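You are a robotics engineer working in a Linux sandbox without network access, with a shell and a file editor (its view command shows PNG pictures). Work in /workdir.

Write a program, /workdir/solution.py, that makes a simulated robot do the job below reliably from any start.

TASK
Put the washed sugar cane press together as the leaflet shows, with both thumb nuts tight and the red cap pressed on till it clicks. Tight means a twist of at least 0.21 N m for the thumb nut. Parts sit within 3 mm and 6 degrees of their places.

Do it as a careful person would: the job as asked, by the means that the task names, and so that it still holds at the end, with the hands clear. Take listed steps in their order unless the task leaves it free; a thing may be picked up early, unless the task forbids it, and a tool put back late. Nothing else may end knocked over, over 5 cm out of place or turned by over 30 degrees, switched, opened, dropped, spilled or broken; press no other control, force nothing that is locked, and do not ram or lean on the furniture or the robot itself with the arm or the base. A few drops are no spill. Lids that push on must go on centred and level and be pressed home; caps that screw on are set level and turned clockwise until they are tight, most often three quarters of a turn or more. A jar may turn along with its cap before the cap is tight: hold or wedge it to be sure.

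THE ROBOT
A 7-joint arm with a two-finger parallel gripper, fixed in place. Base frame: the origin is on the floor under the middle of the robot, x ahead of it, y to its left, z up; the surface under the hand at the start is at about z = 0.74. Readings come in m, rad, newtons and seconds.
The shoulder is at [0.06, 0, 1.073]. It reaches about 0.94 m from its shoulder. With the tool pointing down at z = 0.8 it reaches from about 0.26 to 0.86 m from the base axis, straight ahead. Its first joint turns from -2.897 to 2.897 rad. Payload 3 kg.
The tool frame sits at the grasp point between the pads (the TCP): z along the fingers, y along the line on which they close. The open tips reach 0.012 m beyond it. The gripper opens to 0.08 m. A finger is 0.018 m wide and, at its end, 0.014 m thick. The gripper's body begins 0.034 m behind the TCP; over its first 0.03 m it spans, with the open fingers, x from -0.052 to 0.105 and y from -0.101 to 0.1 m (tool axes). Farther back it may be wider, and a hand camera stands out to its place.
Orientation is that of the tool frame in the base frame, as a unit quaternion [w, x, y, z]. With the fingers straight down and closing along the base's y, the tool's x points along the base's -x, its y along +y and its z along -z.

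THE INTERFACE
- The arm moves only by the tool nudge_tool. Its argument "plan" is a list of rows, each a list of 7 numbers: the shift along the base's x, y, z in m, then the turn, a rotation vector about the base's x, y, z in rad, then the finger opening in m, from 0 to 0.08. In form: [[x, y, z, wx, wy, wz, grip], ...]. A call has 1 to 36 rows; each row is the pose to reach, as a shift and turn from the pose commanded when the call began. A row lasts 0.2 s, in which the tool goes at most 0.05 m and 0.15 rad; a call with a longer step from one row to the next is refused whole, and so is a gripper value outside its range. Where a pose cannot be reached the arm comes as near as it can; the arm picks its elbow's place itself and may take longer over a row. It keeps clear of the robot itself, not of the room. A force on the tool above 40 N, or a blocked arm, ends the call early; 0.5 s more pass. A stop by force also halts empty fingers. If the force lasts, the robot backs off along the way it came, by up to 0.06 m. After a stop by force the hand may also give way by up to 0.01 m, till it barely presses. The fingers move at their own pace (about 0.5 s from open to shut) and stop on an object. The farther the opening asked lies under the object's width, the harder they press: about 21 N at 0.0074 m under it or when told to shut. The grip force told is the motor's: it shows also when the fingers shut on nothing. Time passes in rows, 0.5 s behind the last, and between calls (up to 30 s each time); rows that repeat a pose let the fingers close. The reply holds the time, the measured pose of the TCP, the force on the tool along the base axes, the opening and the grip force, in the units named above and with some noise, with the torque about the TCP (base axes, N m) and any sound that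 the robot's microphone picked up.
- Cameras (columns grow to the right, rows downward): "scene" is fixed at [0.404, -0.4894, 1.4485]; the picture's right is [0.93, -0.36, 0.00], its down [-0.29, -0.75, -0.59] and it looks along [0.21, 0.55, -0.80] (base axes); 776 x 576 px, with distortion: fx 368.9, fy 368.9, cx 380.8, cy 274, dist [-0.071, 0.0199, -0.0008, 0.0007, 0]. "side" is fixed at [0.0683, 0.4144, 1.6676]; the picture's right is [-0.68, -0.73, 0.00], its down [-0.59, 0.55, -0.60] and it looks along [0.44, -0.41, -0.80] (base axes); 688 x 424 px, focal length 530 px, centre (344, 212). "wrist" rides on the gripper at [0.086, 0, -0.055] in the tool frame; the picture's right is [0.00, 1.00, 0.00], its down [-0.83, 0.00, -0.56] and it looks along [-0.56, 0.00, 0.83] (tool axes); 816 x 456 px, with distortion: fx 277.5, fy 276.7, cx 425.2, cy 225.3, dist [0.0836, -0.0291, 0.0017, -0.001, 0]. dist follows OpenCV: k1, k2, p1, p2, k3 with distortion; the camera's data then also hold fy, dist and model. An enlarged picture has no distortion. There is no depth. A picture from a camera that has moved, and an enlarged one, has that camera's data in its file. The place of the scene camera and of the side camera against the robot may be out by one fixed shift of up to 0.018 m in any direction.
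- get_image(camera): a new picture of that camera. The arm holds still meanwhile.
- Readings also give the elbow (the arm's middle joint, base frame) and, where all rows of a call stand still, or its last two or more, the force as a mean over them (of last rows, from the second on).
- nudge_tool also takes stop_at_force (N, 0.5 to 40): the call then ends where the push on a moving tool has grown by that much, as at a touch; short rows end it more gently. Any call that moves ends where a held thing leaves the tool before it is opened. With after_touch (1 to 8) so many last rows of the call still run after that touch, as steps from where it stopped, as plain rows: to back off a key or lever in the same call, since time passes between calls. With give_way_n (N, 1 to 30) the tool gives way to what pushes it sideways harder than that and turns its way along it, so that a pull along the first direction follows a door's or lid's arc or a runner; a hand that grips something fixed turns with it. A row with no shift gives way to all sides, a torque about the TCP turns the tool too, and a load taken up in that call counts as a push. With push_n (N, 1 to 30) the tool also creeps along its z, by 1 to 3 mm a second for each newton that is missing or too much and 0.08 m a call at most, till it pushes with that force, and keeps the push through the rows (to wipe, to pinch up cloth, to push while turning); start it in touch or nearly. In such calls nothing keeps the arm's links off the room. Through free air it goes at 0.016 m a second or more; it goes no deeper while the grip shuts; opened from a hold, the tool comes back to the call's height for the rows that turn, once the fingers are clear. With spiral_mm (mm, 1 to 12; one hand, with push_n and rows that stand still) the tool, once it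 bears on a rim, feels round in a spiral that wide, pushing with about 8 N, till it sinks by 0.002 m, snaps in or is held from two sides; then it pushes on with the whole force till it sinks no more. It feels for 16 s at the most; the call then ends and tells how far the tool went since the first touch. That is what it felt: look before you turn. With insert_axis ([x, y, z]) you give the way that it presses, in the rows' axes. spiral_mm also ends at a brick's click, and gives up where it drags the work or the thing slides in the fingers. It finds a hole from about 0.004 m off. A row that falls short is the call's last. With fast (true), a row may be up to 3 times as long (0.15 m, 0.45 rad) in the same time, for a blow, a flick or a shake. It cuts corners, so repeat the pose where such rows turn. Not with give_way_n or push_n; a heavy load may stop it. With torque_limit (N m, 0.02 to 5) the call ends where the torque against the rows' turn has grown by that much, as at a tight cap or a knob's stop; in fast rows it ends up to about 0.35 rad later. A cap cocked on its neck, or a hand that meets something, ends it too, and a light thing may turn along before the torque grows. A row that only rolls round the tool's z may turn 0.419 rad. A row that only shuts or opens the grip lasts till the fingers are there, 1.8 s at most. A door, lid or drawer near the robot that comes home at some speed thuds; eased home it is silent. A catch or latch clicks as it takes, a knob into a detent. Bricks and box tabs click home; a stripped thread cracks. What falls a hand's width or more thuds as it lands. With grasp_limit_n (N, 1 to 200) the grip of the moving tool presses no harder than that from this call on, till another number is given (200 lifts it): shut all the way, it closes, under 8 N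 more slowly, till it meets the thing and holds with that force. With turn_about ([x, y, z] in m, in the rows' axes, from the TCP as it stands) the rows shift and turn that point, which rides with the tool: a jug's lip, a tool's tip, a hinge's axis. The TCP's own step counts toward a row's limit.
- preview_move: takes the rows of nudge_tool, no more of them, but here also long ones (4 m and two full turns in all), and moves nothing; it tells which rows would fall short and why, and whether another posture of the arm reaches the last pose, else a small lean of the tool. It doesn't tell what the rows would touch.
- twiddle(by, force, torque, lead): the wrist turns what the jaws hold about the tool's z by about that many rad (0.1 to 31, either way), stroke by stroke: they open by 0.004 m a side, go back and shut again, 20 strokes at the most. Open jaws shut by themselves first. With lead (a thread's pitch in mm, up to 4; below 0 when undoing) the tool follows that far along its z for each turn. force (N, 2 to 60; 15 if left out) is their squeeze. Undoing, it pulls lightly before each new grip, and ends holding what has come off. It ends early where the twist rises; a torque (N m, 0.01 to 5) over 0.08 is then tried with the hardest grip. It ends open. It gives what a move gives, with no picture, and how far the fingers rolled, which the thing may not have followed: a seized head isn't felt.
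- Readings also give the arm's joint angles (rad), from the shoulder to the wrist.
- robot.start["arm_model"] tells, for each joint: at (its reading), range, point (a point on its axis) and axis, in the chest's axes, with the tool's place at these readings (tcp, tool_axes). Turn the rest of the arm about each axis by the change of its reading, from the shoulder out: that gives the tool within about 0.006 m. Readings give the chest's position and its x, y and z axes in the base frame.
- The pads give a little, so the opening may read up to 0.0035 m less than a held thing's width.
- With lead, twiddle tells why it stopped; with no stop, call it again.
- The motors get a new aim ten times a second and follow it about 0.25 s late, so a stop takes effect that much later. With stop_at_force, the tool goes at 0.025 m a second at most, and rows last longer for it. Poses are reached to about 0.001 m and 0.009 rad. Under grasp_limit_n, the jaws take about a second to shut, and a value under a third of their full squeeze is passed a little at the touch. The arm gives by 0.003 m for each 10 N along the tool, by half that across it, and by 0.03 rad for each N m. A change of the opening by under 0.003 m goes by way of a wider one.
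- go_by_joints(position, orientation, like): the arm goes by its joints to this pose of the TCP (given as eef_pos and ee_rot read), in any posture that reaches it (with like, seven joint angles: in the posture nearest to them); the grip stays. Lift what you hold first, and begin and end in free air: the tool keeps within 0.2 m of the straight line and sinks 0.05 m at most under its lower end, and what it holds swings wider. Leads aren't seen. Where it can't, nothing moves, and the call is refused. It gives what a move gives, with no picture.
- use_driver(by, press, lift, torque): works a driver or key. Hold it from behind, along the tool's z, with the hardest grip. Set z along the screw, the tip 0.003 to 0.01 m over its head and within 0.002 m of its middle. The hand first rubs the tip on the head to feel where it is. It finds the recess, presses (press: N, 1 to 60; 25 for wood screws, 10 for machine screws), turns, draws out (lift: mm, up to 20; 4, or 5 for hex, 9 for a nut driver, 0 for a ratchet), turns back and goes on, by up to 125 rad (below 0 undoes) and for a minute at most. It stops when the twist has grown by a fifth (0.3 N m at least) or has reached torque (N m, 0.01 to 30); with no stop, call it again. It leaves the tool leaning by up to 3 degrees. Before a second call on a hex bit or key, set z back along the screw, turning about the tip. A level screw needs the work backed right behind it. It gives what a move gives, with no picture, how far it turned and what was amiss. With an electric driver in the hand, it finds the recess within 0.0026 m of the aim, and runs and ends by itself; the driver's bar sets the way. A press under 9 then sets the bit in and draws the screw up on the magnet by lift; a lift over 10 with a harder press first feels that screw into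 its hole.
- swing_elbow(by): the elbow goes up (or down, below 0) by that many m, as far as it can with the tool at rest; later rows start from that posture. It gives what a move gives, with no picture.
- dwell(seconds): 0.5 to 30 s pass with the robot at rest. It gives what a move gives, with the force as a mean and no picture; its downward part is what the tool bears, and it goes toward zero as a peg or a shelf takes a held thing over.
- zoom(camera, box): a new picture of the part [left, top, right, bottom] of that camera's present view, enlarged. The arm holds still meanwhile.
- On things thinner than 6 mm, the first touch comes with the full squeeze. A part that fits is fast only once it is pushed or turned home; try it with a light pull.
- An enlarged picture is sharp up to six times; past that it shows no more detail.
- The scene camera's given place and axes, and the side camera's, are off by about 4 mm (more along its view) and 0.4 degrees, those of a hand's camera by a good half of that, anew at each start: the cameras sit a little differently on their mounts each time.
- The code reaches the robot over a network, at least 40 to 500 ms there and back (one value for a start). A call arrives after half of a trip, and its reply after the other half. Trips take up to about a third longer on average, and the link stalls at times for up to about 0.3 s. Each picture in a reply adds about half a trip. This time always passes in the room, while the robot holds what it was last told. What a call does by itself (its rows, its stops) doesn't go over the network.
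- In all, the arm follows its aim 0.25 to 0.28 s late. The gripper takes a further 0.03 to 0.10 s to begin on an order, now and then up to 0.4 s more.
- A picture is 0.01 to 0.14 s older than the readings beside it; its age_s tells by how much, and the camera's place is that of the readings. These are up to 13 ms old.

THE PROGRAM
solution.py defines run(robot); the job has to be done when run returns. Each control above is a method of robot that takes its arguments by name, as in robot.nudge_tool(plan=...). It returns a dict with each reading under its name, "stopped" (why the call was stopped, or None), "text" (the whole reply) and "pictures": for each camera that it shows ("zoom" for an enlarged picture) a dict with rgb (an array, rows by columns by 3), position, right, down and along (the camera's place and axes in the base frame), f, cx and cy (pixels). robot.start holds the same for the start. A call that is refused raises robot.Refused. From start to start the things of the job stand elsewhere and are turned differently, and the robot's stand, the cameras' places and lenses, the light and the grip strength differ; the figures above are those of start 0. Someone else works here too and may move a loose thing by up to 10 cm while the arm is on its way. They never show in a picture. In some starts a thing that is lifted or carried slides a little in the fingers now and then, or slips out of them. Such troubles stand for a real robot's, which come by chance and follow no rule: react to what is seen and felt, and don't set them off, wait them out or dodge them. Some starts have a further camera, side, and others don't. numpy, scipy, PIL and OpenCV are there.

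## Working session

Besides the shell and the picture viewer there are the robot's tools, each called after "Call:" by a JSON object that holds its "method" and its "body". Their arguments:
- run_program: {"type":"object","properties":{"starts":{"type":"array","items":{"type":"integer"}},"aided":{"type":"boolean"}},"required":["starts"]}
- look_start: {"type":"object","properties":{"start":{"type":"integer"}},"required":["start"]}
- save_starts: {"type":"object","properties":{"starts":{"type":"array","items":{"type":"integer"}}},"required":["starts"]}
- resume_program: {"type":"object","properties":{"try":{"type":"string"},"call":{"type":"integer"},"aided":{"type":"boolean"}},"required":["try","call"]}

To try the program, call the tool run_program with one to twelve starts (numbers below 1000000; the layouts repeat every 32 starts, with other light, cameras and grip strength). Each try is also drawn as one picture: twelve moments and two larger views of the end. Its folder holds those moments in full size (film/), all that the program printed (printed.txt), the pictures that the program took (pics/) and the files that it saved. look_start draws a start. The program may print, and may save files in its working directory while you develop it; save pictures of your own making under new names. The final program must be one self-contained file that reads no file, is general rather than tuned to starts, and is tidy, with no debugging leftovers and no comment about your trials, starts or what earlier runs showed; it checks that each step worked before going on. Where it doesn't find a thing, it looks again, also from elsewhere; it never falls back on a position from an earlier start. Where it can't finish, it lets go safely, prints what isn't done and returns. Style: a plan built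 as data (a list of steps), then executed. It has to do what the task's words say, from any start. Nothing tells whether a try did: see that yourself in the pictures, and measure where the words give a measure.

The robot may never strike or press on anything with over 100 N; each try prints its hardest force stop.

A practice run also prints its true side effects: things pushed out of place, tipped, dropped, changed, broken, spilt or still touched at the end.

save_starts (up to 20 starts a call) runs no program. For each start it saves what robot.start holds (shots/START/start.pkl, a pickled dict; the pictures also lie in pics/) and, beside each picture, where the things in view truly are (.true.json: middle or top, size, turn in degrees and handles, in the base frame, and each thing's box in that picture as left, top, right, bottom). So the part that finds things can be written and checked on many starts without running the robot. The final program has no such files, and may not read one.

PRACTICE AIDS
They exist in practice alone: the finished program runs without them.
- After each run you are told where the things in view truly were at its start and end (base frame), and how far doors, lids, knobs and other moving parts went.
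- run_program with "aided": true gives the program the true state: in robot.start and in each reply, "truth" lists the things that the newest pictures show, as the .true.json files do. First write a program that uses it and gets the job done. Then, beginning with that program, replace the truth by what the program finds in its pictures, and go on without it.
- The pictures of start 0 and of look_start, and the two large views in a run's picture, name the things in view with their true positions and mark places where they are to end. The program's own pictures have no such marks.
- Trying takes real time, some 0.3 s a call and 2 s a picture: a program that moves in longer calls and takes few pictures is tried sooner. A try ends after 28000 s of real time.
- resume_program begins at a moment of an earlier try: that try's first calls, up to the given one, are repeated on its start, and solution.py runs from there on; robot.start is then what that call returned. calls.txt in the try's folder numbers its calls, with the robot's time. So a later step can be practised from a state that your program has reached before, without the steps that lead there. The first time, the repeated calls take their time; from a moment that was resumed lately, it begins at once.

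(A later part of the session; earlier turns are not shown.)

View /workdir/tmp/a.png

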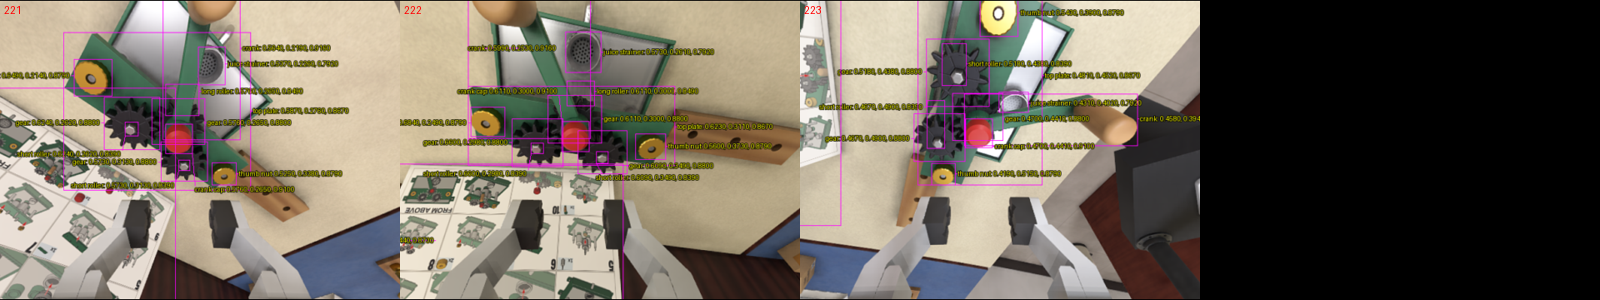

